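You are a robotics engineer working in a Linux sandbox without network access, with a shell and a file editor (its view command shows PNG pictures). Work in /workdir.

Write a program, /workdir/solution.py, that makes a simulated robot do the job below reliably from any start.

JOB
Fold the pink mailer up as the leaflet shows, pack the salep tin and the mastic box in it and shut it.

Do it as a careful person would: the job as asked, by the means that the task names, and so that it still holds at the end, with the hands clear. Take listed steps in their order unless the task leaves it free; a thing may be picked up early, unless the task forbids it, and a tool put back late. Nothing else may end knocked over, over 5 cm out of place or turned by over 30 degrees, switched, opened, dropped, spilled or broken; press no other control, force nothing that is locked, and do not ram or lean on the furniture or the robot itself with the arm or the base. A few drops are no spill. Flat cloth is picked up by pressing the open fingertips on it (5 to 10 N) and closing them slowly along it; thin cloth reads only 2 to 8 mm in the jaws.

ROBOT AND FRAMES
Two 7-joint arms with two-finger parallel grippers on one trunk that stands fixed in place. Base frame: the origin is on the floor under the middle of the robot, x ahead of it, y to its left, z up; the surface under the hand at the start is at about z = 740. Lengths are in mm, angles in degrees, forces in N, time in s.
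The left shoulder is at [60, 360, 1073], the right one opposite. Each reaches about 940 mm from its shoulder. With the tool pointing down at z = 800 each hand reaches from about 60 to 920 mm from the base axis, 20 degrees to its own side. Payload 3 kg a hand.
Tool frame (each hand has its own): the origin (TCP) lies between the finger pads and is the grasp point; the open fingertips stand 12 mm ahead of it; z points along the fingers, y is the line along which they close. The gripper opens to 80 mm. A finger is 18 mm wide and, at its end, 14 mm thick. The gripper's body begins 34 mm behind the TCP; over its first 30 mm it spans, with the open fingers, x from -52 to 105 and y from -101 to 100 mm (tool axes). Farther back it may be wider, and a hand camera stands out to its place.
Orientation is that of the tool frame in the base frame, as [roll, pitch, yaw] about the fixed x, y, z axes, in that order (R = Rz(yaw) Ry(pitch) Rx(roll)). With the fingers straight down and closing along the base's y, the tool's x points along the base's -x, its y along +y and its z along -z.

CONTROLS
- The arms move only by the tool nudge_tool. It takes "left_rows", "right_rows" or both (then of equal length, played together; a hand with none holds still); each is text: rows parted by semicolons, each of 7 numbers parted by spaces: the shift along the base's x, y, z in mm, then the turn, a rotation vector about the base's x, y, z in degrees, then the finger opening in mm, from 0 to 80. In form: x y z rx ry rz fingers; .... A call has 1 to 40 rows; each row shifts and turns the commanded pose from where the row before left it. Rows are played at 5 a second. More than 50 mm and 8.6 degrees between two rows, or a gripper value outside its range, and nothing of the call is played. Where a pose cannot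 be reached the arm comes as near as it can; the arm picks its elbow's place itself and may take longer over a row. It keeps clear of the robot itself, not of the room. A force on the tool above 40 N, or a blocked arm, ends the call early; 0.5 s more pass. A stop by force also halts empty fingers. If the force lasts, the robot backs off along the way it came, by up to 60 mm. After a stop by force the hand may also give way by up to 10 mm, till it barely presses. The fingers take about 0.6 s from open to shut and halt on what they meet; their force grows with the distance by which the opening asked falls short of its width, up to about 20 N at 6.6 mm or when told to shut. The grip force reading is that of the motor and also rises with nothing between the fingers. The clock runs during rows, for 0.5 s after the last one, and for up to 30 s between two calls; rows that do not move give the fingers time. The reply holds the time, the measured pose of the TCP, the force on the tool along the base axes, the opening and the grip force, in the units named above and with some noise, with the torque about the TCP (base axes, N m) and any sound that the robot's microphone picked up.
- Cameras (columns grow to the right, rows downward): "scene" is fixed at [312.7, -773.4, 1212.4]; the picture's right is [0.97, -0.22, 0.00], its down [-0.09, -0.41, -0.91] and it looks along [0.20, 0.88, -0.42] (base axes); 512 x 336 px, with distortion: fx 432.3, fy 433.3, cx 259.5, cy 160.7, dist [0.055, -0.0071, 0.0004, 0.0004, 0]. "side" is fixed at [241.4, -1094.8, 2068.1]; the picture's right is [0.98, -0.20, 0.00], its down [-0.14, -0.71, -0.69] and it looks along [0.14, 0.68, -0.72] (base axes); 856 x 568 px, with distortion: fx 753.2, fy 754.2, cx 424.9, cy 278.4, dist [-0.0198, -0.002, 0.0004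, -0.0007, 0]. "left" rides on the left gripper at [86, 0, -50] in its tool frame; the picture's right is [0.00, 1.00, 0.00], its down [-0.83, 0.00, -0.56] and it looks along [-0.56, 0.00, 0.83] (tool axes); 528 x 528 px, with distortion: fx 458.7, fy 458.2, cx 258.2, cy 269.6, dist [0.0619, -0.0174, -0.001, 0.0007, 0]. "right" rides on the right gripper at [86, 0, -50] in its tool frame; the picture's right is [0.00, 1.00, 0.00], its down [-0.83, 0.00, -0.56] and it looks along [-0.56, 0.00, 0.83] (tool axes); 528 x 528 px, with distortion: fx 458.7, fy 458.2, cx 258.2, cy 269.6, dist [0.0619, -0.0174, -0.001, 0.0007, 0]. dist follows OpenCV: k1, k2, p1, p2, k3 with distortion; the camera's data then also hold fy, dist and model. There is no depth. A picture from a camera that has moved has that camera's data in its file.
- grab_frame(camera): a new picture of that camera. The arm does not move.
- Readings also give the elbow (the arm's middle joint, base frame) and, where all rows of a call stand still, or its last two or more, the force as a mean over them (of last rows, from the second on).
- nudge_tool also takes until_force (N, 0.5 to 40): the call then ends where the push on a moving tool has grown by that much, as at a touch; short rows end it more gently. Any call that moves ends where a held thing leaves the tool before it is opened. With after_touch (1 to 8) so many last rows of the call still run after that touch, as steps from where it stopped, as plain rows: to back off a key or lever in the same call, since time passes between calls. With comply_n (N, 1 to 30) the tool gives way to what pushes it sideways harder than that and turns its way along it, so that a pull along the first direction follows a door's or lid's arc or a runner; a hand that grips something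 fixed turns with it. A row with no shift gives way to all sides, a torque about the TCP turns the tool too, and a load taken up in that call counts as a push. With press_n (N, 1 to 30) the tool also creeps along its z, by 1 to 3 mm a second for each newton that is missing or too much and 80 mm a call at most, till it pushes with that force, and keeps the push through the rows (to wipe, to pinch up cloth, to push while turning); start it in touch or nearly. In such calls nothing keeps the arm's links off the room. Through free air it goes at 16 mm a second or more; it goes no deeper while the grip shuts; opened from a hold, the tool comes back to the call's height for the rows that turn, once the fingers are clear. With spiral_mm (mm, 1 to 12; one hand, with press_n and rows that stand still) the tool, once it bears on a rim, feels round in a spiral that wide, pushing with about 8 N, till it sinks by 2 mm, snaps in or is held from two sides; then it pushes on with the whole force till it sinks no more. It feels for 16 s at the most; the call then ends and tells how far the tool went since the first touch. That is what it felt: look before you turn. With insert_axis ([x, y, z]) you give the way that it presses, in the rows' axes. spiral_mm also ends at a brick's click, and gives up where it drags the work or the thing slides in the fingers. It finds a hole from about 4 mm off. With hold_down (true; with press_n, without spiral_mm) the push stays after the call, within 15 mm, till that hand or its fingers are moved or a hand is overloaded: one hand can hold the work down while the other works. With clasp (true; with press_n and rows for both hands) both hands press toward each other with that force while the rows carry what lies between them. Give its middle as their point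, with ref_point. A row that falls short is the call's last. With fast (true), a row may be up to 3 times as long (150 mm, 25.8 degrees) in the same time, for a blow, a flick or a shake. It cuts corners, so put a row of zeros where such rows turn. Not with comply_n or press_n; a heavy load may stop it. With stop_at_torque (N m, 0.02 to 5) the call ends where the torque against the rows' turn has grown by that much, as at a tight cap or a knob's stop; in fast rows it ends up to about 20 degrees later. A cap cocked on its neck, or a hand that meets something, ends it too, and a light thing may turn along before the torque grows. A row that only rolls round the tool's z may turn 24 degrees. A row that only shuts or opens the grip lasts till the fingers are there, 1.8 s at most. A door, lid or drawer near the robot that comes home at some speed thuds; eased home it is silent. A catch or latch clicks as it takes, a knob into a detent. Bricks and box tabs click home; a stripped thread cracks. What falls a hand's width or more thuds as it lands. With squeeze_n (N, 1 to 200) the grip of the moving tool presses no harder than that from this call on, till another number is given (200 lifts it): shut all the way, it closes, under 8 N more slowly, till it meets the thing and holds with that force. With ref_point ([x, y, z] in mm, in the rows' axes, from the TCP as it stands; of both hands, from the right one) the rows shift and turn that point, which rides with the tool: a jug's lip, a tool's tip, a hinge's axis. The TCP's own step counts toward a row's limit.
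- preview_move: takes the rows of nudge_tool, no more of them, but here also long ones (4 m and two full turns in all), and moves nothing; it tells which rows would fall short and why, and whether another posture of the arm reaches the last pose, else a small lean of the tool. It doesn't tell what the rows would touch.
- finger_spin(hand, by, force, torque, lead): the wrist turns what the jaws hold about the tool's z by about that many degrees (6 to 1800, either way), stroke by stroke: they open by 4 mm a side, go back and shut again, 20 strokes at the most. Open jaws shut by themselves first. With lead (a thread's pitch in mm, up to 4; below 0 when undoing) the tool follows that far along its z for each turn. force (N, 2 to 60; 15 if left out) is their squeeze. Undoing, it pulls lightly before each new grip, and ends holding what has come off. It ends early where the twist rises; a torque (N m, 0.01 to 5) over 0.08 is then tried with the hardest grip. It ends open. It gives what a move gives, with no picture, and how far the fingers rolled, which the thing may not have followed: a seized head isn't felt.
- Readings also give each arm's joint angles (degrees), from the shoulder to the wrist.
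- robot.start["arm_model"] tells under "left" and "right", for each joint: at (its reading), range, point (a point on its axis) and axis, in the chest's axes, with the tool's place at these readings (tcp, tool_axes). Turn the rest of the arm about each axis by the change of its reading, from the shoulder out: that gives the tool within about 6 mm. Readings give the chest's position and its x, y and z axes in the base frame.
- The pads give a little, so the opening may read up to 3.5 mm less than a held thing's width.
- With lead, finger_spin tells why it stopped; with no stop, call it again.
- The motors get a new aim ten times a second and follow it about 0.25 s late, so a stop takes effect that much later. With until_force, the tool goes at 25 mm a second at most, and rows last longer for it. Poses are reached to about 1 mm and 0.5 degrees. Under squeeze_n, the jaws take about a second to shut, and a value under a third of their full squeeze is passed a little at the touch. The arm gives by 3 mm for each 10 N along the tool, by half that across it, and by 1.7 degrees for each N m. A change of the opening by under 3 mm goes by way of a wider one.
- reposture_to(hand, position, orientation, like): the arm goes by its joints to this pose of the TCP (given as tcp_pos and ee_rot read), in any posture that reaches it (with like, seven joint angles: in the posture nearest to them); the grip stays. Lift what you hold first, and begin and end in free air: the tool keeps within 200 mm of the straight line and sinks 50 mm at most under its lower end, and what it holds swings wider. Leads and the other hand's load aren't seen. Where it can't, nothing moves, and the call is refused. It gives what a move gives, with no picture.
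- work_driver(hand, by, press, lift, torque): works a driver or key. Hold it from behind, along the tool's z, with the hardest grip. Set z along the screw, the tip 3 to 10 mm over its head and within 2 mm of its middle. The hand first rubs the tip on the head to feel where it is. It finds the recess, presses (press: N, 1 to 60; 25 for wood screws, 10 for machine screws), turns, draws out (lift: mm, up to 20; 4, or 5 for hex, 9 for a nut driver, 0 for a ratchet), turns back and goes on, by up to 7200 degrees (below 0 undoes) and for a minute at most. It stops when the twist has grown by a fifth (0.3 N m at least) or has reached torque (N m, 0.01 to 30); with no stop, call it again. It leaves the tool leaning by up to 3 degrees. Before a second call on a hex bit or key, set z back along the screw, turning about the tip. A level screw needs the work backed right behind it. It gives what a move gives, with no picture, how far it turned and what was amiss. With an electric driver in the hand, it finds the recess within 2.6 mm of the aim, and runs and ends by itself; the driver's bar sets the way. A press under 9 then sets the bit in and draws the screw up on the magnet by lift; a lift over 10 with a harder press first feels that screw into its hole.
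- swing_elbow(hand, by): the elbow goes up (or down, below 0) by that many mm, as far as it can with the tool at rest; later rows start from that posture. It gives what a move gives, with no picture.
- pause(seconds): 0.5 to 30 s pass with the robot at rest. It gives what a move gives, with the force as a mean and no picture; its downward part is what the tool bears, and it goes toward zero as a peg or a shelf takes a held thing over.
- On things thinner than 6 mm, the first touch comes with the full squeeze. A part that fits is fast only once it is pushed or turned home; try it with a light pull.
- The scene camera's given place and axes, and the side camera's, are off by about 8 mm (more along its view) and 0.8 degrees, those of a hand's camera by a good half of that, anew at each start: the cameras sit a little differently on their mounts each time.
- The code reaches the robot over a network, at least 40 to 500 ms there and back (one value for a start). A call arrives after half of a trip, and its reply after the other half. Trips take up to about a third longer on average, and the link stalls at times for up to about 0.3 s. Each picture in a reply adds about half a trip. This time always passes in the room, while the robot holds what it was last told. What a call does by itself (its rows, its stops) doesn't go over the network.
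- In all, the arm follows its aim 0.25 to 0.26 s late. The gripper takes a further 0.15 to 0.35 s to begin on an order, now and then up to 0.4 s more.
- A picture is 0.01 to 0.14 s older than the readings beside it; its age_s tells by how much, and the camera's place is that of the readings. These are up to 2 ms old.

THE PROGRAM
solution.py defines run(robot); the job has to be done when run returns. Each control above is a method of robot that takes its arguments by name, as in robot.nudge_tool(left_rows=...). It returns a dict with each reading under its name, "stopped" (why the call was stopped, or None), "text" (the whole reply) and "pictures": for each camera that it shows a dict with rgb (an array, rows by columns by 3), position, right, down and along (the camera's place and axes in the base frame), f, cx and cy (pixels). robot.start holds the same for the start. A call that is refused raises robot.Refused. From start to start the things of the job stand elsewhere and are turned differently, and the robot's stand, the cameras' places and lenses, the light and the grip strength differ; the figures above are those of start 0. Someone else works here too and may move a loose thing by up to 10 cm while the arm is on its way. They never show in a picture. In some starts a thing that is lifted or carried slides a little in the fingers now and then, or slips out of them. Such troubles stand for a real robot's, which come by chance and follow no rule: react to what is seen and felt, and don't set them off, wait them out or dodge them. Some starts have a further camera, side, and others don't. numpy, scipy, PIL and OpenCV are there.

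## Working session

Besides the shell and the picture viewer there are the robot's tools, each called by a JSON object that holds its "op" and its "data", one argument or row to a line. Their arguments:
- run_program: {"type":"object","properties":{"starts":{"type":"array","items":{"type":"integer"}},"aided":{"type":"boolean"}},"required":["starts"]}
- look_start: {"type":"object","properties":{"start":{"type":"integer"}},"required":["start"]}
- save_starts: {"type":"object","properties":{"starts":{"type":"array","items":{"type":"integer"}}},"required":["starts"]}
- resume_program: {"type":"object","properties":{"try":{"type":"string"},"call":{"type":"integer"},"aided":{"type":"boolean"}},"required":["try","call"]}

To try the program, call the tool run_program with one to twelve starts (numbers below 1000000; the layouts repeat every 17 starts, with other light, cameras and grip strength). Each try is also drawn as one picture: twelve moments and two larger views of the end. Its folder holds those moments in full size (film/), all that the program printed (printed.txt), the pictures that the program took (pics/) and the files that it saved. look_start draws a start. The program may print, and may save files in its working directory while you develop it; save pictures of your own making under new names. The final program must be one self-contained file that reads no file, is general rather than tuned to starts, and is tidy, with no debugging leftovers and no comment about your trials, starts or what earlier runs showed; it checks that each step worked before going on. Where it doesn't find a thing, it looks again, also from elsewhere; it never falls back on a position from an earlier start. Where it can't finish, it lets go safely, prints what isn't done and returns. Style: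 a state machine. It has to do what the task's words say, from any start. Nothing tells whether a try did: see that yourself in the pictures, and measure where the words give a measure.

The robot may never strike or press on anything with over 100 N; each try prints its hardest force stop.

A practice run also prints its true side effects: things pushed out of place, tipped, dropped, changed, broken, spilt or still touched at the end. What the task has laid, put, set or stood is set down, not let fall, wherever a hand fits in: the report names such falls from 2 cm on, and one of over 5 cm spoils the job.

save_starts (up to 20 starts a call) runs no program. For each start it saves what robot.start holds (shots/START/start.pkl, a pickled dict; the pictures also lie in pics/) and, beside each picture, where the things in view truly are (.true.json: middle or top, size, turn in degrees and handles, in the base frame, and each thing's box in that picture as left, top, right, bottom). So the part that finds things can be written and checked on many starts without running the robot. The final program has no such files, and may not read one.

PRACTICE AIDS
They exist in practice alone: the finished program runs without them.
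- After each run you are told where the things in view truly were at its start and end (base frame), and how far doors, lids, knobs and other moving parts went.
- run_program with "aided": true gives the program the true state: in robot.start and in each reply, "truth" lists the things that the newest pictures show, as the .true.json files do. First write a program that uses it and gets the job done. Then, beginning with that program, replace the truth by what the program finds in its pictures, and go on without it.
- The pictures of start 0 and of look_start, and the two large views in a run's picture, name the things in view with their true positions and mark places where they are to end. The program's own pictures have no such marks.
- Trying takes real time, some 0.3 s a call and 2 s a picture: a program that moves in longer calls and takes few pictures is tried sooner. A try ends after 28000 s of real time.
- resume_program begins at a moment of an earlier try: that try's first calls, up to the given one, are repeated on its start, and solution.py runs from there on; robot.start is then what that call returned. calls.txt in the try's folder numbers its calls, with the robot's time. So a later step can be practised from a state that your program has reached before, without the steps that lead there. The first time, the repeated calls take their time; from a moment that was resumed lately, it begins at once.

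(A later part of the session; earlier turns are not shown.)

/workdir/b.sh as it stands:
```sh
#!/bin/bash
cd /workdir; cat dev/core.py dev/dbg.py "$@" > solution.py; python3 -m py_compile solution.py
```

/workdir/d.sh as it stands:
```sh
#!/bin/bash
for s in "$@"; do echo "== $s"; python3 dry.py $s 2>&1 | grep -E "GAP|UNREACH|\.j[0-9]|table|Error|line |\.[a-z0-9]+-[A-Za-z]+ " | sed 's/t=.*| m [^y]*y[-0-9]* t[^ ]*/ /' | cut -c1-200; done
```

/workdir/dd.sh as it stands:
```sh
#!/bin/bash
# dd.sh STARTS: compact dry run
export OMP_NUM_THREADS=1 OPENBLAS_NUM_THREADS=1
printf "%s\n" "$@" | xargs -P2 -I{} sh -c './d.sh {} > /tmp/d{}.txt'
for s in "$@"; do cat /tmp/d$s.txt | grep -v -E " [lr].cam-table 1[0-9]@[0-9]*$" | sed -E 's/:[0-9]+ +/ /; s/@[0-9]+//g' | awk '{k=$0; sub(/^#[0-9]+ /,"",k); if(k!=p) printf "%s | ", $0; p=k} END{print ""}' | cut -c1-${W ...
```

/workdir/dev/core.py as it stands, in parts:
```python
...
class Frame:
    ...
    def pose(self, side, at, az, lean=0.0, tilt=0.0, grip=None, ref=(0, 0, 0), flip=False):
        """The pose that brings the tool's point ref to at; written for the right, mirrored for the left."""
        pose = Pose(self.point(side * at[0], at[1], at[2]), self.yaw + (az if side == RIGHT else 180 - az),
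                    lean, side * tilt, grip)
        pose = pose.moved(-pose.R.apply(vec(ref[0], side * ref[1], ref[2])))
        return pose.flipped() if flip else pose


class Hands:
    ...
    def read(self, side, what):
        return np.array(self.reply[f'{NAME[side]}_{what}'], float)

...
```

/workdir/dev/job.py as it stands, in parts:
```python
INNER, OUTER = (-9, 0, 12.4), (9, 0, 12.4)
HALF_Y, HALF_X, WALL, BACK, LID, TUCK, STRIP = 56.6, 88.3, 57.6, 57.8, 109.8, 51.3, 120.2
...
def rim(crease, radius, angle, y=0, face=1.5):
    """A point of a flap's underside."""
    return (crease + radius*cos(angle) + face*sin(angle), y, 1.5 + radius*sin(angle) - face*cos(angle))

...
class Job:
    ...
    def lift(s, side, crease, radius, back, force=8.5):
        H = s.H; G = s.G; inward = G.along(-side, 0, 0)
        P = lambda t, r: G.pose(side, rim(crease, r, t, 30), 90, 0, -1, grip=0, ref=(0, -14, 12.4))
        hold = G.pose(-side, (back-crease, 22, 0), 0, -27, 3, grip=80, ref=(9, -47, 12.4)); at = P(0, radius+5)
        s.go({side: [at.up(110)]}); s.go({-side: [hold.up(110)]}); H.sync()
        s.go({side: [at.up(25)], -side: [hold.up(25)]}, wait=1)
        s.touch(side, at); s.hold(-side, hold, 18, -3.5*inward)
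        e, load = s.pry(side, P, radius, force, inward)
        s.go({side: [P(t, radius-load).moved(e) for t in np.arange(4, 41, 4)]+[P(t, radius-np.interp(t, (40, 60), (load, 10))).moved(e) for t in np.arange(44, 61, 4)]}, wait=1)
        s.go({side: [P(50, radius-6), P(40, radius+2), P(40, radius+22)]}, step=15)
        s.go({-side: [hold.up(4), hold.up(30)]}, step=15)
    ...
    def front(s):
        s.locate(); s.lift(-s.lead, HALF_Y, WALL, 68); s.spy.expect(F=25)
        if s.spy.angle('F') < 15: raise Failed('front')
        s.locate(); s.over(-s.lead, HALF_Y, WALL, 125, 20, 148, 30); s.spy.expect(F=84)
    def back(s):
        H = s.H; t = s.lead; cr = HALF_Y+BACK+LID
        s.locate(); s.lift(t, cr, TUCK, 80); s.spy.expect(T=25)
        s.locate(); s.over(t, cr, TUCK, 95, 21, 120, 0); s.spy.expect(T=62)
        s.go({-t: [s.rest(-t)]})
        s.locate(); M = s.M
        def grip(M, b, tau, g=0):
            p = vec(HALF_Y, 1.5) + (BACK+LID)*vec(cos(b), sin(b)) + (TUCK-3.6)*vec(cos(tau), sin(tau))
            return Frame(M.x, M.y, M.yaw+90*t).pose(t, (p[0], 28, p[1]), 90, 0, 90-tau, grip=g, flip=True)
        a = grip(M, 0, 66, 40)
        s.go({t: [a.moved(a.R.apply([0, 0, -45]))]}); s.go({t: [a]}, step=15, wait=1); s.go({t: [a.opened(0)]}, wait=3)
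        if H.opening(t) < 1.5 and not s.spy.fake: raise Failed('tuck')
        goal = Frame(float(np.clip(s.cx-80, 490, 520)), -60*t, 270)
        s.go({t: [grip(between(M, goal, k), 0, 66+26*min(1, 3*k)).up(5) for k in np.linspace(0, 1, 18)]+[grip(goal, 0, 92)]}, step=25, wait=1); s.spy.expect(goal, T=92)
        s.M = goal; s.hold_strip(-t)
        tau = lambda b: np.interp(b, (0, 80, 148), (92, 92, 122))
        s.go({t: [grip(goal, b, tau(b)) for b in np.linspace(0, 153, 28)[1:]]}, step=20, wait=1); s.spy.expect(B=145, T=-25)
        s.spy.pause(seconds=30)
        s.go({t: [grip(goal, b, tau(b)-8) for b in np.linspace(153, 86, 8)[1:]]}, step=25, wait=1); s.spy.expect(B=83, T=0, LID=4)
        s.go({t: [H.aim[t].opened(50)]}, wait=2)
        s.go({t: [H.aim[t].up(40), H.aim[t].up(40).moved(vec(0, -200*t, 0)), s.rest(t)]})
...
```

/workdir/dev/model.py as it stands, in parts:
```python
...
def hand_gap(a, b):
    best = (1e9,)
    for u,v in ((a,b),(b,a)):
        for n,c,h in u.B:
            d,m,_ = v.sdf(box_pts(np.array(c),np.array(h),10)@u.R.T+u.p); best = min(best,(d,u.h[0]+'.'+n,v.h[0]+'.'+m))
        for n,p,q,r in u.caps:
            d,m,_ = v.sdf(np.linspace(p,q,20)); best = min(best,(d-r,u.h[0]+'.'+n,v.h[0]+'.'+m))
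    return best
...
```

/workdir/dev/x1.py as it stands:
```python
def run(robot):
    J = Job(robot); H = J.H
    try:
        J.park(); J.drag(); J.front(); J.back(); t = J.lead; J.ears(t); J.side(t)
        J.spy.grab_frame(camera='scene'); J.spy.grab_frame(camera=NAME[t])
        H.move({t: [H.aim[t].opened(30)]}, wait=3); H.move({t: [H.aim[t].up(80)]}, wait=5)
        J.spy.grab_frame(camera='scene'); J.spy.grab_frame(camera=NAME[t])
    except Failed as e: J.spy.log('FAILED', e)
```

View /workdir/start0/pics/000_scene.png

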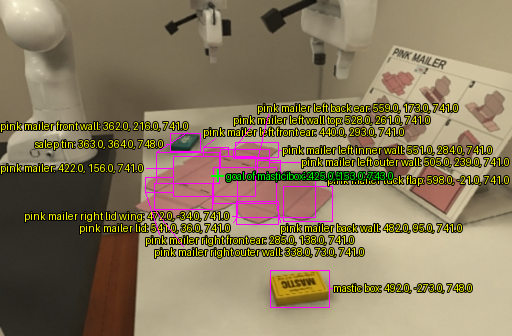

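```bash
cd /workdir && python3 - <<'E'
import re
s=open('dev/job.py').read()
s=s.replace("rim(crease, r, t, 30), 90, 0, -1","rim(crease, r, t, 24), 90, 0, -1")
s=s.replace("hold = G.pose(-side, (back-crease, 22, 0), 0, -27, 3, grip=80, ref=(9, -47, 12.4))","hold = G.pose(-side, (back-crease, 10, 0), 0, -27, grip=80, ref=OUTER)")
s=s.replace("s.lift(-s.lead, HALF_Y, WALL, 68)","s.lift(-s.lead, HALF_Y, WALL, 88)").replace("s.lift(t, cr, TUCK, 80)","s.lift(t, cr, TUCK, 88)")
open('dev/job.py','w').write(s)
E
./b.sh dev/job.py dev/x1.py; W=900 ./dd.sh 15 9
```

```text
== 15 | 
== 9 | #19 lift GAP -2 r.slab/l.block | #20 lift GAP 5 r.slab/l.block | #25 over GAP -24 l.hub/r.hub | 
```

```bash
cd /workdir && cat d.sh; cat /tmp/d15.txt | head -30; cat /tmp/d9.txt | head; cat dev/dry.py 2>/dev/null | head -120
```

```text
#!/bin/bash
for s in "$@"; do echo "== $s"; python3 dry.py $s 2>&1 | grep -E "GAP|UNREACH|\.j[0-9]|table|Error|line |\.[a-z0-9]+-[A-Za-z]+ " | sed 's/t=.*| m [^y]*y[-0-9]* t[^ ]*/ /' | cut -c1-200; done
== 15
== 9
#19 lift:279   GAP -2 r.slab/l.block@15
#20 lift:280   GAP 5 r.slab/l.block@0
#25 over:288   GAP -24 l.hub/r.hub@23
#27 over:290   GAP -24 l.hub/r.hub@0
```

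```bash
cd /workdir && cat dev/model.py dev/vis.py; ls dev
```

```text
"""Offline model: arm kinematics, hand shape, mailer panels, clearances, drawing."""
import numpy as np, pickle, cv2
from scipy.spatial.transform import Rotation as Rot
AM = pickle.load(open('/workdir/shots/0/start.pkl','rb'))['arm_model']
def rodr(a, t):
    K = np.array([[0,-a[2],a[1]],[a[2],0,-a[0]],[-a[1],a[0],0]]); return np.eye(3)+np.sin(t)*K+(1-np.cos(t))*K@K
class Arm:
    def __init__(s, h):
        m = AM[h]; s.at = np.radians(m['at']); s.rng = np.radians(m['range']); s.P = np.array(m['point'])+[0,0,1073]
        s.ax = np.array(m['axis']); s.ax /= np.linalg.norm(s.ax,axis=1)[:,None]
        s.tcp = np.array(m['tcp'])+[0,0,1073]; s.R0 = np.array(m['tool_axes']).T
        s.nom = np.radians([0,0,0,125,0,55,0.]); s.h = h
    def fk(s, q):
        R = np.eye(3); t = np.zeros(3); P = []; X = []
        for i in range(7):
            P.append(R@s.P[i]+t); X.append(R@s.ax[i])
            Ri = rodr(s.ax[i], q[i]-s.at[i]); t = t+R@(s.P[i]-Ri@s.P[i]); R = R@Ri
        return R@s.tcp+t, R@s.R0, np.array(P), np.array(X)
    def ik(s, p, R, q=None, it=60):
        q = s.at.copy() if q is None else q.copy()
        for k in range(it):
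            p0, R0, P, X = s.fk(q)
            e = np.r_[(p-p0)/300, Rot.from_matrix(R@R0.T).as_rotvec()]
            J = np.vstack([np.cross(X, p0-P).T/300, X.T]); n = np.linalg.norm(e)
            if n > 0.3: e *= 0.3/n
            Ji = J.T@np.linalg.inv(J@J.T+1e-4*np.eye(6))
            pull = (s.nom-q)*np.array([.2,0,1,0,.15,0,0])*(0.25 if k < it-8 else 0)
            dq = Ji@e+(np.eye(7)-Ji@J)@pull
            q = np.clip(q+dq, s.rng[:,0], s.rng[:,1])
            if n < 1e-4 and np.abs(dq).max() < 3e-3: break
        p0, R0, P, X = s.fk(q)
        return q, np.linalg.norm(p-p0), np.degrees(Rot.from_matrix(R@R0.T).magnitude())
ARMS = {h: Arm(h) for h in ('left','right')}
def boxes(g):
    B = [('slab',(0,0,-67),(20,102,33)), ('block',(-42,0,-62.5),(12,20,18.5)), ('cam',(90,0,-64),(16,14,16)), ('stick',(50,0,-85),(30,5,14)), ('bump',(0,-45,-128),(22,50,22))]
    for s in (1,-1):
        B += [('tip',(0,s*(g/2+7),2.7),(9,7,9.7)), ('shank',(0,s*(g/2+13),-14),(10,7,7)), ('shank',(0,s*(g/2+17),-27),(10.5,10,7))]
    return B
def box_pts(c, h, d=6):
    ax = [np.linspace(-h[i],h[i],max(2,int(2*h[i]/d)+1)) for i in range(3)]
    G = np.stack(np.meshgrid(*ax,indexing='ij'),-1).reshape(-1,3)
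    return G[(np.abs(np.abs(G)-h)<1e-6).any(1)]+c
def box_sdf(P, c, h):
    d = np.abs(P-c)-h; return np.linalg.norm(np.maximum(d,0),axis=1)+np.minimum(d.max(1),0)
def seg_sdf(P, a, b, r):
    t = np.clip((P-a)@(b-a)/max((b-a)@(b-a),1e-9),0,1); return np.linalg.norm(P-a-t[:,None]*(b-a),axis=1)-r
class Hand:
    def __init__(s, h, p, R, g, q=None, exact=False):
        s.h, s.p, s.R, s.g = h, np.array(p,float), R.as_matrix(), g
        s.q, s.ep, s.er = (q, 0, 0) if exact else ARMS[h].ik(s.p, s.R, q); _,_,P,X = ARMS[h].fk(s.q)
        T = lambda v: s.R@np.array(v,float)+s.p
        f = X[4]*np.sign(X[4]@(P[5]-P[3])); W = P[4]+f*(f@(P[5]-P[4])); a = X[5]*(1 if h == 'right' else -1)
        s.caps = [('l7',T([0,0,-145]),T([0,0,-250]),45), ('l6',W-a*5,W+a*25,46), ('l6',W,T([0,0,-207]),44), ('hub',W+a*75,W+a*85,48), ('fore',W+a*88,W+a*75-f*190,34), ('fore',W+a*20-f*230,W-f*370,56), ('upper',P[0],P[3],65)]
        s.B = boxes(g)
    def sdf(s, P):
        L = (P-s.p)@s.R
        D = [box_sdf(L,np.array(c),np.array(h)) for n,c,h in s.B]+[seg_sdf(P,a,b,r) for n,a,b,r in s.caps]
        D = np.array(D); i,j = np.unravel_index(D.argmin(),D.shape); return D[i,j], ([b[0] for b in s.B]+[c[0] for c in s.caps])[i], j
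    def part_dist(s, P):
        L = (P-s.p)@s.R; out = {}
        for n,c,h in s.B: out[n] = min(out.get(n,1e9), box_sdf(L,np.array(c),np.array(h)).min())
        for n,a,b,r in s.caps: out[n] = min(out.get(n,1e9), seg_sdf(P,a,b,r).min())
        return out
    def lowest(s, edge=0):
        T = lambda P: np.minimum(box_sdf(P,np.array([edge+500,0,700]),np.array([500,900,40])), box_sdf(P,np.array([0,0,700]),np.array([165,900,40]))).min()
        out = [(T(box_pts(np.array(c),np.array(h),8)@s.R.T+s.p),n) for n,c,h in s.B if n not in ('tip','shank')]+[(T(np.linspace(a,b,8))-r,n) for n,a,b,r in s.caps]
        return min(out)
def hand_gap(a, b):
    best = (1e9,)
    for u,v in ((a,b),(b,a)):
        for n,c,h in u.B:
            d,m,_ = v.sdf(box_pts(np.array(c),np.array(h),10)@u.R.T+u.p); best = min(best,(d,u.h[0]+'.'+n,v.h[0]+'.'+m))
        for n,p,q,r in u.caps:
            d,m,_ = v.sdf(np.linspace(p,q,20)); best = min(best,(d-r,u.h[0]+'.'+n,v.h[0]+'.'+m))
    return best
# panels: name -> (parent, hinge point, hinge axis, polygon) in the flat blank's frame
def panels():
    P = {'base': (None,None,None,[(-88.3,-56.6),(88.3,-56.6),(88.3,56.6),(-88.3,56.6)]),
         'F': ('base',(0,-56.6),(-1,0),[(-85,-56.6),(85,-56.6),(85,-114.2),(-85,-114.2)]),
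         'B': ('base',(0,56.6),(1,0),[(-85,56.6),(85,56.6),(85,114.4),(-85,114.4)]),
         'LID': ('B',(0,114.4),(1,0),[(-77,114.4),(77,114.4),(77,224.2),(-77,224.2)]),
         'T': ('LID',(0,224.2),(1,0),[(-72.3,224.2),(72.3,224.2),(72.3,254),(66,269),(50,275.5),(-50,275.5),(-66,269),(-72.3,254)])}
    for k,s in (('l',-1),('r',1)):
        m = lambda pts,t=1: [(s*x,t*y) for x,y in pts]
        ear = [(85,58.7),(134,58.7),(137,62),(137,96),(113,110),(85,112)]
        P[k+'fe'] = ('F',(s*85,0),(0,-s),m(ear,-1)); P[k+'be'] = ('B',(s*85,0),(0,-s),m(ear))
        P[k+'o'] = ('base',(s*88.3,0),(0,-s),m([(88.3,-57.5),(146.4,-57.5),(146.4,57.5),(88.3,57.5)]))
        P[k+'t'] = (k+'o',(s*146.4,0),(0,-s),m([(146.4,-53.5),(153.1,-53.3),(153.1,53.3),(146.4,53.5)]))
        P[k+'i'] = (k+'t',(s*153.1,0),(0,-s),m([(153.1,-53.3),(208.5,-50.3),(208.5,50.3),(153.1,53.3)]))
        P[k+'w'] = ('LID',(s*77,0),(0,-s),m([(77,117.5),(92,122),(110,139),(125.8,164),(125.8,201),(77,217)]))
    return P
PAN = panels()
def fold(ang):
    T = {}
    for n,(par,pt,ax,poly) in PAN.items():
        if par is None: T[n] = (np.eye(3),np.array([0,0,1.5])); continue
        R,t = T[par]; Ri = rodr(np.array([*ax,0.]),np.radians(ang.get(n,0))); c = np.array([*pt,0.])
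        T[n] = (R@Ri, t+R@(c-Ri@c))
    return T
_PTS = {}
for n,v in PAN.items():
    poly = np.array(v[3],np.float32); lo,hi = poly.min(0),poly.max(0)
    g = [(x,y) for x in np.arange(lo[0],hi[0],5) for y in np.arange(lo[1],hi[1],5) if cv2.pointPolygonTest(poly,(float(x),float(y)),False)>=0]
    for a,b in zip(poly,np.roll(poly,-1,0)): g += list(np.linspace(a,b,int(np.linalg.norm(a-b)/3)+2))
    _PTS[n] = np.c_[np.array(g),np.zeros(len(g))]
class Scene:
    def __init__(s, o=(520,0,740), yaw=-90, edge=0):
        s.edge = edge
        s.o = np.array(o,float); s.Q = Rot.from_euler('z',yaw,degrees=True); s.q = {'left':None,'right':None}
    def check(s, ang, hands, tag='', lim=12, draw=None):
        T = fold(ang); H = {}
        for h,(p,R,g) in hands.items():
            H[h] = Hand(h, s.o+s.Q.apply(np.array(p,float)), s.Q*R, g, s.q[h]); s.q[h] = H[h].q
        out = tag
        if len(H) == 2: d = hand_gap(H['left'],H['right']); out += ' gap %.0f %s/%s' % d
        for h,a in H.items():
            out += ' | %s' % h[0]
            mg = np.degrees(np.minimum(a.q-ARMS[h].rng[:,0],ARMS[h].rng[:,1]-a.q))
            if a.ep > 1 or a.er > .5: out += ' UNREACH %.0f %.0f' % (a.ep,a.er)
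            if mg.min() < 15: out += ' j%d@%.0f' % (mg.argmin()+1, np.degrees(a.q[mg.argmin()]))
            lo = a.lowest(s.edge)
            if lo[0] < lim: out += ' table:%s %.0f' % (lo[1],lo[0])
            for n,(R,t) in T.items():
                for part,d in a.part_dist(s.o+s.Q.apply(_PTS[n]@R.T+t)).items():
                    if d-1.5 < (lim if part not in ('tip','shank') else 3): out += ' %s-%s %.0f' % (part,n,d-1.5)
        print(out); s.last = (T,H)
        if draw is not None: draw.append(s.draw(tag))
        return H
    def draw(s, tag='', views=((1,0,0,0,0,1),(0,1,0,0,0,1),(1,0,0,0,1,0)), sc=0.8):
        T,H = s.last; ims = []
        for v in views:
            im = np.full((340,440,3),255,np.uint8); M = np.array(v,float).reshape(2,3); c0 = np.array([220,320 if v[5] else 200])
            px = lambda P: np.round(c0+(np.atleast_2d(P)@M.T)*[sc,-sc]).astype(np.int32)
            L = lambda P: s.Q.inv().apply(P-s.o)
            if v[5]: cv2.line(im,(0,320),(440,320),(150,150,150))
            for h,a in H.items():
                col = (0,120,255) if h=='left' else (0,150,0)
                for n,c,hh in a.B: cv2.polylines(im,[cv2.convexHull(px(L(box_pts(np.array(c),np.array(hh),500)@a.R.T+a.p)))],True,col)
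                for n,p,q,r in a.caps[:4]:
                    u = np.linspace(0,6.28,20); C = np.c_[np.cos(u),np.sin(u)]*r*sc
                    cv2.polylines(im,[cv2.convexHull(np.vstack([px(L(p))+C,px(L(q))+C]).astype(np.int32))],True,tuple(int(x*.4+150) for x in col))
            for n,(R,t) in T.items(): cv2.polylines(im,[px(np.c_[np.array(PAN[n][3]),np.zeros(len(PAN[n][3]))]@R.T+t)],True,(220,0,80))
            cv2.putText(im,tag,(4,14),0,.45,(0,0,0)); ims.append(im)
        return np.hstack(ims)
import numpy as np, json, cv2
from PIL import Image
def load(path):
    c=json.load(open(path+'.json')); c['rgb']=np.array(Image.open(path+'.png').convert('RGB')); return c
def project(c,P):
    P=np.asarray(P,float)-np.array(c['position'])
    z=P@np.array(c['along']); x=P@np.array(c['right'])/z; y=P@np.array(c['down'])/z
    k1,k2,p1,p2,k3=c.get('dist',[0]*5); r2=x*x+y*y; d=1+k1*r2+k2*r2*r2+k3*r2**3
    xd=x*d+2*p1*x*y+p2*(r2+2*x*x); yd=y*d+p1*(r2+2*y*y)+2*p2*x*y
    return np.stack([c['f']*xd+c['cx'],c.get('fy',c['f'])*yd+c['cy']],-1)
def rectify(c,o,yaw,xr,yr,s,z):
    xs=np.arange(xr[0],xr[1],1/s); ys=np.arange(yr[1],yr[0],-1/s)
    X,Y=np.meshgrid(xs,ys); a=np.radians(yaw)
    P=np.stack([o[0]+X*np.cos(a)-Y*np.sin(a),o[1]+X*np.sin(a)+Y*np.cos(a),np.full_like(X,z)],-1)
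    uv=project(c,P).astype(np.float32)
    return cv2.remap(c['rgb'],uv[...,0],uv[...,1],cv2.INTER_CUBIC)
core.py
dbg.py
e1.py
e2.py
e3.py
e4.py
e5.py
e6.py
e7.py
e8.py
e8b.py
e9.py
j1.py
j2.py
j3.py
j4.py
job.py
lib.py
model.py
s1.py
s2.py
s3.py
vis.py
x1.py
x2.py
x3.py
x4.py
x5.py
x6.py
```

```bash
cd /workdir && cat dry.py; python3 dry.py 15 | cut -c1-200 | head -50
```

```text
"""dry.py START [yaw x y]: plays solution.py on a kinematic stand-in and reports clearances."""
import sys, pickle, json, runpy, copy; sys.path.insert(0,'dev')
from model import *
EDGES=[240,380,450,305,300,354,293,293,390,300,293,307,248,280,430,353,396]
class Refused(Exception): pass
class Fake:
    Refused=Refused
    def __init__(s,n):
        s.start=pickle.load(open('shots/%d/start.pkl'%n,'rb')); s.edge=EDGES[n]; s.t=0; s.ang={}
        s.truth=[t for t in json.load(open('shots/%d/pics/000_side.true.json'%n))['things'] if t['name'] in('pink mailer','salep tin','mastic box')]
        s.start['truth']=s.truth
        s.P={h:[np.array(s.start[h+'_tcp_pos'],float),Rot.from_euler('xyz',s.start[h+'_ee_rot'],degrees=True),s.start[h+'_opening']] for h in ARMS}
        s.q={h:np.radians(s.start[h+'_joint angles']) for h in ARMS}
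    def expect(s,F,ang):
        m=[t for t in s.truth if t['name']=='pink mailer'][0]
        if F is not None: m['centre']=[F.x,F.y,741]; m['yaw']=F.yaw
        s.ang.update(ang)
    def reply(s,txt=''):
        r=dict(clock=s.t,stopped=None,text=txt,truth=s.truth,pictures=s.start['pictures'])
        for h,(p,R,g) in s.P.items():
            r.update({h+'_tcp_pos':p.tolist(),h+'_ee_rot':R.as_euler('xyz',degrees=True).tolist(),h+'_opening':g,h+'_force':[0,0,0],h+'_grip_force':0,h+'_wrist_torque':[0,0,0],h+'_joint angles':np.degrees(s.q[h]).tolist()})
        return r
    def grab_frame(s,camera): return s.reply()
    def pause(s,seconds): s.t+=seconds; return s.reply()
    def nudge_tool(s,**kw):
        rows={h:np.array([[float(v) for v in r.split()] for r in kw[h+'_rows'].split(';')]) for h in ARMS if h+'_rows' in kw}
        n=len(next(iter(rows.values()))); assert n<=40; worst={}
        def note(k,v,txt):
            if k not in worst or v<worst[k][0]: worst[k]=(v,txt)
        m=[t for t in s.truth if t['name']=='pink mailer'][0]; o=np.array([*m['centre'][:2],740.]); Q=Rot.from_euler('z',m['yaw'],degrees=True)
        for i in range(n):
            for h,R in rows.items():
                assert np.linalg.norm(R[i,:3])<=50.01 and np.linalg.norm(R[i,3:6])<=8.6 and 0<=R[i,6]<=80, R[i]
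                s.P[h]=[s.P[h][0]+R[i,:3],Rot.from_rotvec(R[i,3:6],degrees=True)*s.P[h][1],R[i,6]]
            if i%3 and i<n-1: continue
            H={h:Hand(h,*s.P[h],s.q[h]) for h in ARMS}
            for h in H: s.q[h]=H[h].q
            d=hand_gap(H['left'],H['right'])
            if d[0]<(-15 if 'hub' in d[1]+d[2] else 20): note('gap',d[0],'GAP %.0f %s/%s@%d'%(*d,i))
            for h in rows:
                a=H[h]; mg=np.degrees(np.minimum(a.q-ARMS[h].rng[:,0],ARMS[h].rng[:,1]-a.q))
                if a.ep>1 or a.er>.5: note(h+'u',-a.ep,'UNREACH %s %.0f %.0f@%d'%(h[0],a.ep,a.er,i))
                if mg.min()<5: note(h+'j',mg.min(),'%s.j%d=%.0f@%d'%(h[0],mg.argmin()+1,np.degrees(a.q[mg.argmin()]),i))
                lo=a.lowest(s.edge)
                if lo[0]<10: note(h+'t',lo[0],'%s.%s-table %.0f@%d'%(h[0],lo[1],lo[0],i))
                for k,(R,t) in fold(s.ang).items():
                    for part,d in a.part_dist(o+Q.apply(_PTS[k]@R.T+t)).items():
                        if part not in('tip','shank') and d-1.5<5: note(h+k,d,'%s.%s-%s %.0f@%d'%(h[0],part,k,d-1.5,i))
        s.t+=n*.2+.8
        return s.reply('; '.join(v[1] for v in worst.values()))
from model import _PTS
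runpy.run_path('solution.py')['run'](Fake(int(sys.argv[1])))
#1 park:224 t=6 L[62.0 -245.0 47.0] f[0.0 -0.0 0.0] g80.0 R[59.0 407.0 230.0] f[0.0 -0.0 0.0] g80.0 |  | m 599 77 741 y180 t0 
#2 park:224 t=7 L[62.0 -245.0 17.0] f[0.0 -0.0 0.0] g80.0 |  | m 599 77 741 y180 t0 
#3 park:225 t=9 L[62.0 -245.0 17.0] f[0.0 -0.0 0.0] g0.0 |  | m 599 77 741 y180 t0 
#4 park:226 t=11 L[-0.0 -303.0 17.5] f[0.0 -0.0 0.0] g0.0 |  | m 599 77 741 y180 t0 
#5 park:227 t=13 L[-0.0 -303.0 17.5] f[0.0 -0.0 0.0] g80.0 |  | m 599 77 741 y180 t0 
#6 park:227 t=14 L[-0.0 -303.0 137.5] f[0.0 -0.0 0.0] g80.0 |  | m 599 77 741 y180 t0 
#7 park:224 t=17 L[59.0 -253.0 230.0] f[0.0 -0.0 0.0] g80.0 R[9.0 315.0 47.0] f[0.0 -0.0 0.0] g80.0 |  | m 599 77 741 y180 t0 
#8 park:224 t=19 R[9.0 315.0 17.0] f[0.0 -0.0 0.0] g80.0 |  | m 599 77 741 y180 t0 
#9 park:225 t=20 R[9.0 315.0 17.0] f[0.0 -0.0 0.0] g0.0 |  | m 599 77 741 y180 t0 
#10 park:226 t=23 R[-0.0 457.0 17.5] f[0.0 -0.0 0.0] g0.0 |  | m 599 77 741 y180 t0 
#11 park:227 t=25 R[-0.0 457.0 17.5] f[0.0 -0.0 0.0] g80.0 |  | m 599 77 741 y180 t0 
#12 park:227 t=26 R[-0.0 457.0 137.5] f[0.0 -0.0 0.0] g80.0 |  | m 599 77 741 y180 t0 
#13 lift:275 t=29 L[-24.0 -133.0 122.7] f[0.0 -0.0 0.0] g0.0 |  | m 599 77 741 y180 t0 
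#14 lift:275 t=33 R[-10.0 29.0 125.1] f[0.0 -0.0 0.0] g80.0 |  | m 599 77 741 y180 t0 
#15 lift:276 t=34 L[-24.0 -133.0 37.6] f[0.0 -0.0 0.0] g0.0 R[-10.0 29.0 40.1] f[0.0 -0.0 0.0] g80.0 |  | m 599 77 741 y180 t0 
#16 touch:241 t=37 L[-24.0 -133.0 12.1] f[0.0 -0.0 0.0] g0.0 |  | m 599 77 741 y180 t0 
#17 hold:237 t=39 R[-10.0 29.0 17.1] f[0.0 -0.0 0.0] g80.0 |  | m 599 77 741 y180 t0 
#18 pry:265 t=41 L[-24.0 -128.5 12.1] f[0.0 -0.0 0.0] g0.0 |  | m 599 77 741 y180 t0 
error -0.5 load -0.0
#19 lift:279 t=45 L[-24.0 -96.0 54.6] f[0.0 -0.0 0.0] g0.0 |  | m 599 77 741 y180 t0 
#20 lift:280 t=47 L[-24.0 -132.3 64.2] f[0.0 -0.0 0.0] g0.0 |  | m 599 77 741 y180 t0 
#21 lift:281 t=48 R[-10.0 29.0 45.1] f[0.0 -0.0 0.0] g80.0 |  | m 599 77 741 y180 t0 
#22 over:286 t=52 L[0.0 -152.1 64.5] f[0.0 -0.0 0.0] g30.0 R[0.0 65.5 40.0] f[0.0 -0.0 0.0] g70.0 |  | m 599 77 741 y180 t0 
#23 over:287 t=53 L[0.0 -137.1 24.5] f[0.0 -0.0 0.0] g30.0 |  | m 599 77 741 y180 t0 
#24 hold:237 t=56 R[0.0 65.5 17.0] f[0.0 -0.0 0.0] g70.0 |  | m 599 77 741 y180 t0 
#25 over:288 t=61 L[0.0 -30.4 35.4] f[0.0 -0.0 0.0] g30.0 |  | m 599 77 741 y180 t0 
#26 over:289 t=91  |  | m 599 77 741 y180 t0 
#27 over:290 t=93 L[0.0 -107.8 104.0] f[0.0 -0.0 0.0] g30.0 |  | m 599 77 741 y180 t0 
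#28 over:291 t=95 R[0.0 65.5 115.0] f[0.0 -0.0 0.0] g70.0 |  | m 599 77 741 y180 t0 
#29 lift:275 t=99 R[-24.0 294.3 122.6] f[0.0 -0.0 0.0] g0.0 |  | m 599 77 741 y180 t0 
#30 lift:275 t=101 L[-10.0 138.6 125.1] f[0.0 -0.0 0.0] g80.0 |  | m 599 77 741 y180 t0 
#31 lift:276 t=102 L[-10.0 138.6 40.1] f[0.0 -0.0 0.0] g80.0 R[-24.0 294.3 37.6] f[0.0 -0.0 0.0] g0.0 |  | m 599 77 741 y180 t0 
#32 touch:241 t=105 R[-24.0 294.3 12.1] f[0.0 -0.0 0.0] g0.0 |  | m 599 77 741 y180 t0 
#33 hold:237 t=107 L[-10.0 138.6 17.1] f[0.0 -0.0 0.0] g80.0 |  | m 599 77 741 y180 t0 
#34 pry:265 t=109 R[-24.0 289.8 12.1] f[0.0 -0.0 0.0] g0.0 |  | m 599 77 741 y180 t0 
error -0.5 load -0.0
#35 lift:279 t=113 R[-24.0 260.4 49.2] f[0.0 -0.0 0.0] g0.0 |  | m 599 77 741 y180 t0 
#36 lift:280 t=115 R[-24.0 295.1 60.1] f[0.0 -0.0 0.0] g0.0 |  | m 599 77 741 y180 t0 
#37 lift:281 t=116 L[-10.0 138.6 45.1] f[0.0 -0.0 0.0] g80.0 |  | m 599 77 741 y180 t0 
#38 over:286 t=120 L[0.0 132.1 40.0] f[0.0 -0.0 0.0] g70.0 R[0.0 313.6 63.0] f[0.0 -0.0 0.0] g30.0 |  | m 599 77 741 y180 t0 
#39 over:287 t=121 R[0.0 298.6 23.0] f[0.0 -0.0 0.0] g30.0 |  | m 599 77 741 y180 t0 
#40 hold:237 t=123 L[0.0 132.1 17.0] f[0.0 -0.0 0.0] g70.0 |  | m 599 77 741 y180 t0 
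#41 over:288 t=129 R[0.0 218.2 45.4] f[0.0 -0.0 0.0] g30.0 |  | m 599 77 741 y180 t0 
#42 over:290 t=131 R[0.0 281.8 93.0] f[0.0 -0.0 0.0] g30.0 |  | m 599 77 741 y180 t0 
#43 over:291 t=133 L[0.0 132.1 115.0] f[0.0 -0.0 0.0] g70.0 |  | m 599 77 741 y180 t0 
#44 back:300 t=136 L[59.0 -253.0 230.0] f[0.0 -0.0 0.0] g70.0 |  | m 599 77 741 y180 t0 
#45 back:306 t=140 R[-28.0 261.9 86.2] f[0.0 -0.0 0.0] g40.0 |  | m 599 77 741 y180 t0 
#46 back:306 t=141 R[-28.0 243.6 45.1] f[0.0 -0.0 0.0] g40.0 |  | m 599 77 741 y180 t0 
#47 back:306 t=143 R[-28.0 243.6 45.1] f[0.0 -0.0 0.0] g0.0 |  | m 599 77 741 y180 t0 
#48 back:309 t=149 R[-142.5 109.0 49.2] f[0.0 -0.0 0.0] g0.0 |  | m 599 77 741 y180 t0 
```

```bash
cd /workdir && python3 - <<'E'
s=open('dev/job.py').read()
s=s.replace("rim(crease, r, t, 24), 90, 0, -1,","rim(crease, r, t, 24), 90, 0, np.interp(t, (16, 52), (-1, 18)),")
s=s.replace("(back-crease, 10, 0), 0, -27, grip=80","(back-crease, 8, 0), 0, -27, grip=80")
open('dev/job.py','w').write(s)
s=open('dev/model.py').read()
s=s.replace("""def hand_gap(a, b):""","""def hand_gap(a, b):
    for u in (a,b): u.caps = [(n,p,q,r-(16 if n == 'hub' and r == 48 else 0)) for n,p,q,r in u.caps]""")
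open('dev/model.py','w').write(s)
s=open('dry.py').read()
s=s.replace("(-15 if 'hub' in d[1]+d[2] else 20)","(5 if 'hub' in d[1]+d[2] else 12)")
open('dry.py','w').write(s)
E
./b.sh dev/job.py dev/x1.py; W=900 ./dd.sh 15 9
```

```text
== 15 | 
== 9 | #25 over GAP -1 l.fore/r.fore | #27 over GAP -1 r.fore/l.fore | 
```

{"op": "run_program", "data": {
  "starts": [15,9],
  "aided": true
}}

```text
start 15: the program ran to its end; ended at 264 s after 89 calls; force stops 1, the hardest at 40 N; side effects: parcel left inner is still touched; parcel right front ear is still touched; picture: runs/042_start15/film.png
truly, at the start (base frame, mm): pink mailer middle [599.0, 77.0, 741.0], turned 180.0 degrees; salep tin middle [537.0, 322.0, 748.0], turned 17.0 degrees; pink mailer inside top [599.0, 73.0, 743.0], turned 180.0 degrees; mastic box middle [590.0, -238.0, 748.0], turned 162.0 degrees; pink mailer tuck flap middle [598.0, -173.0, 741.0], turned to -0.0 degrees (shut 90.0, open 0.0); pink mailer lid middle [598.0, -93.0, 741.0], turned to -0.0 degrees (shut 90.0, open 0.0); pink mailer right lid wing middle [500.0, -93.0, 741.0], turned to 0.0 degrees (shut 90.0, open 0.0); pink mailer back wall middle [599.0, -9.0, 741.0], turned to -0.0 degrees (shut 90.0, open 0.0); pink mailer left lid wing middle [697.0, -94.0, 741.0], turned to 0.0 degrees (shut 90.0, open 0.0); pink mailer right front ear middle [489.0, 161.0, 741.0], turned to -0.0 degrees (shut 90.0, open 0.0); pink mailer right back ear middle [489.0, -7.0, 741.0], turned to 0.0 degrees (shut 90.0, open 0.0); pink mailer front wall middle [599.0, 162.0, 741.0], turned to 0.0 degrees (shut 90.0, open 0.0); pink mailer left back ear middle [709.0, -8.0, 741.0], turned to 0.0 degrees (shut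 90.0, open 0.0); pink mailer right outer wall middle [482.0, 77.0, 741.0], turned to -0.0 degrees (shut 90.0, open 0.0); pink mailer right wall top middle [449.0, 77.0, 741.0], turned to 0.0 degrees (shut 90.0, open 0.0); pink mailer right inner wall middle [417.0, 77.0, 741.0], turned to 0.0 degrees (shut 90.0, open 0.0)
truly, at the end (base frame, mm): pink mailer middle [528.0, -37.0, 741.0], turned -90.0 degrees; salep tin middle [598.0, 380.0, 748.0], turned 0.0 degrees; pink mailer inside top [532.0, -37.0, 743.0], turned -90.0 degrees; mastic box middle [599.0, -381.0, 748.0], turned 180.0 degrees; pink mailer left wall top middle [526.0, 113.0, 742.0], turned to -0.4 degrees (shut 90.0, open 0.0); pink mailer left inner wall middle [526.0, 145.0, 742.0], turned to 0.4 degrees (shut 90.0, open 0.0); pink mailer right front ear middle [493.0, -136.0, 769.0], turned to 55.9 degrees (shut 90.0, open 0.0); pink mailer left outer wall middle [527.0, 80.0, 742.0], turned to 0.0 degrees (shut 90.0, open 0.0); pink mailer right outer wall middle [528.0, -155.0, 741.0], turned to 0.0 degrees (shut 90.0, open 0.0); pink mailer right wall top middle [529.0, -187.0, 741.0], turned to 0.2 degrees (shut 90.0, open 0.0); pink mailer left front ear middle [470.0, 72.0, 769.0], turned to -0.5 degrees (shut 90.0, open 0.0); pink mailer right inner wall middle [529.0, -219.0, 742.0], turned to 0.1 degrees (shut 90.0, open 0.0); pink mailer right back ear middle [566.0, -129.0, 773.0], turned to 72.8 degrees (shut 90.0, open 0.0); pink mailer left back ear middle [589.0, 73.0, 769.0], turned to -1.2 degrees (shut 90.0, open 0.0); pink mailer front wall middle [471.0, -38.0, 770.0], turned to 90.6 degrees (shut 90.0, open 0.0); pink mailer right lid wing middle [598.0, -135.0, 854.0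], turned to 0.2 degrees (shut 90.0, open 0.0)
truly, parts that move: pink mailer tuck flap turns from 90 (shut) to 0 (open) degrees: -0 at the start, -36.3 to 116.3 on the way, -1.7 at the end; pink mailer lid turns from 90 (shut) to 0 (open) degrees: -0 at the start, -0 to 21.6 on the way, 7.5 at the end; pink mailer right lid wing turns from 90 (shut) to 0 (open) degrees: 0 at the start, 0 to 0.2 on the way, 0.2 at the end; pink mailer back wall turns from 90 (shut) to 0 (open) degrees: -0 at the start, -0.1 to 140 on the way, 80.3 at the end; pink mailer left lid wing turns from 90 (shut) to 0 (open) degrees: 0 at the start, 0 to 0.2 on the way, 0.2 at the end; pink mailer right front ear turns from 90 (shut) to 0 (open) degrees: -0 at the start, -13.7 to 57.6 on the way, 55.9 at the end; pink mailer right back ear turns from 90 (shut) to 0 (open) degrees: 0 at the start, -1.2 to 127.1 on the way, 72.8 at the end; pink mailer front wall turns from 90 (shut) to 0 (open) degrees: 0 at the start, 0 to 142.9 on the way, 90.6 at the end

start 9: the program ran to its end; ended at 261 s after 85 calls; force stops 1, the hardest at 40 N; side effects: parcel right inner is still touched; parcel left front ear is still touched; picture: runs/042_start9/film.png
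truly, at the start (base frame, mm): pink mailer middle [505.0, -98.0, 741.0], turned -55.0 degrees; salep tin middle [405.0, 304.0, 748.0], turned -161.0 degrees; pink mailer inside top [508.0, -96.0, 743.0], turned -55.0 degrees; mastic box middle [366.0, -429.0, 748.0], turned 97.0 degrees; pink mailer left lid wing middle [588.0, 80.0, 741.0], turned to 0.0 degrees (shut 90.0, open 0.0); pink mailer tuck flap middle [710.0, 45.0, 741.0], turned to -0.0 degrees (shut 90.0, open 0.0); pink mailer lid middle [644.0, -1.0, 741.0], turned to -0.0 degrees (shut 90.0, open 0.0); pink mailer left back ear middle [511.0, 40.0, 741.0], turned to 0.0 degrees (shut 90.0, open 0.0); pink mailer right inner wall middle [609.0, -247.0, 741.0], turned to 0.0 degrees (shut 90.0, open 0.0); pink mailer right wall top middle [591.0, -221.0, 741.0], turned to 0.0 degrees (shut 90.0, open 0.0); pink mailer right front ear middle [499.0, -236.0, 741.0], turned to -0.0 degrees (shut 90.0, open 0.0); pink mailer right outer wall middle [572.0, -195.0, 741.0], turned to -0.0 degrees (shut 90.0, open 0.0); pink mailer back wall middle [575.0, -49.0, 741.0], turned to -0.0 degrees (shut 90.0, open 0.0); pink mailer right lid wing middle [701.0, -81.0, 741.0], turned to 0.0 degrees (shut 90.0, open 0.0); pink mailer right back ear middle [637.0, -140.0, 741.0], turned to 0.0 degrees (shut 90.0, open 0.0); pink mailer left outer wall middle [438.0, -2.0, 741.0], turned to -0.0 degrees (shut 90.0, open 0.0)
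truly, at the end (base frame, mm): pink mailer middle [494.0, 51.0, 741.0], turned -89.0 degrees; salep tin middle [530.0, 381.0, 748.0], turned -180.0 degrees; pink mailer inside top [498.0, 51.0, 743.0], turned -89.0 degrees; mastic box middle [366.0, -429.0, 748.0], turned 97.0 degrees; pink mailer right inner wall middle [496.0, -130.0, 742.0], turned to 0.1 degrees (shut 90.0, open 0.0); pink mailer left front ear middle [460.0, 146.0, 769.0], turned to 65.9 degrees (shut 90.0, open 0.0); pink mailer right wall top middle [496.0, -99.0, 742.0], turned to -0.2 degrees (shut 90.0, open 0.0); pink mailer left outer wall middle [493.0, 169.0, 741.0], turned to 0.1 degrees (shut 90.0, open 0.0); pink mailer left wall top middle [493.0, 201.0, 742.0], turned to 0.3 degrees (shut 90.0, open 0.0); pink mailer right outer wall middle [496.0, -66.0, 741.0], turned to 0.0 degrees (shut 90.0, open 0.0); pink mailer left back ear middle [531.0, 144.0, 773.0], turned to 73.0 degrees (shut 90.0, open 0.0); pink mailer left inner wall middle [492.0, 233.0, 742.0], turned to -0.0 degrees (shut 90.0, open 0.0); pink mailer right front ear middle [439.0, -59.0, 769.0], turned to -0.4 degrees (shut 90.0, open 0.0); pink mailer right back ear middle [557.0, -58.0, 769.0], turned to -1.2 degrees (shut 90.0, open 0.0); pink mailer front wall middle [438.0, 51.0, 770.0], turned to 91.1 degrees (shut 90.0, open 0.0); pink mailer left lid wing middle [562.0, 150.0, 854.0], turned to 0.2 degrees (shut 90.0, open 0.0)
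truly, parts that move: pink mailer left lid wing turns from 90 (shut) to 0 (open) degrees: 0 at the start, 0 to 0.2 on the way, 0.2 at the end; pink mailer tuck flap turns from 90 (shut) to 0 (open) degrees: -0 at the start, -36.6 to 117.6 on the way, -2 at the end; pink mailer lid turns from 90 (shut) to 0 (open) degrees: -0 at the start, -0 to 21.8 on the way, 7.8 at the end; pink mailer left back ear turns from 90 (shut) to 0 (open) degrees: 0 at the start, -1.2 to 127.6 on the way, 73 at the end; pink mailer right inner wall turns from 90 (shut) to 0 (open) degrees: 0 at the start, 0 to 0.4 on the way, 0.1 at the end; pink mailer right wall top turns from 90 (shut) to 0 (open) degrees: 0 at the start, -0.3 to 0.3 on the way, -0.2 at the end; pink mailer right front ear turns from 90 (shut) to 0 (open) degrees: -0 at the start, -12.7 to -0 on the way, -0.4 at the end; pink mailer right outer wall turns from 90 (shut) to 0 (open) degrees: -0 at the start, -0.6 to 0.2 on the way, 0 at the end
```

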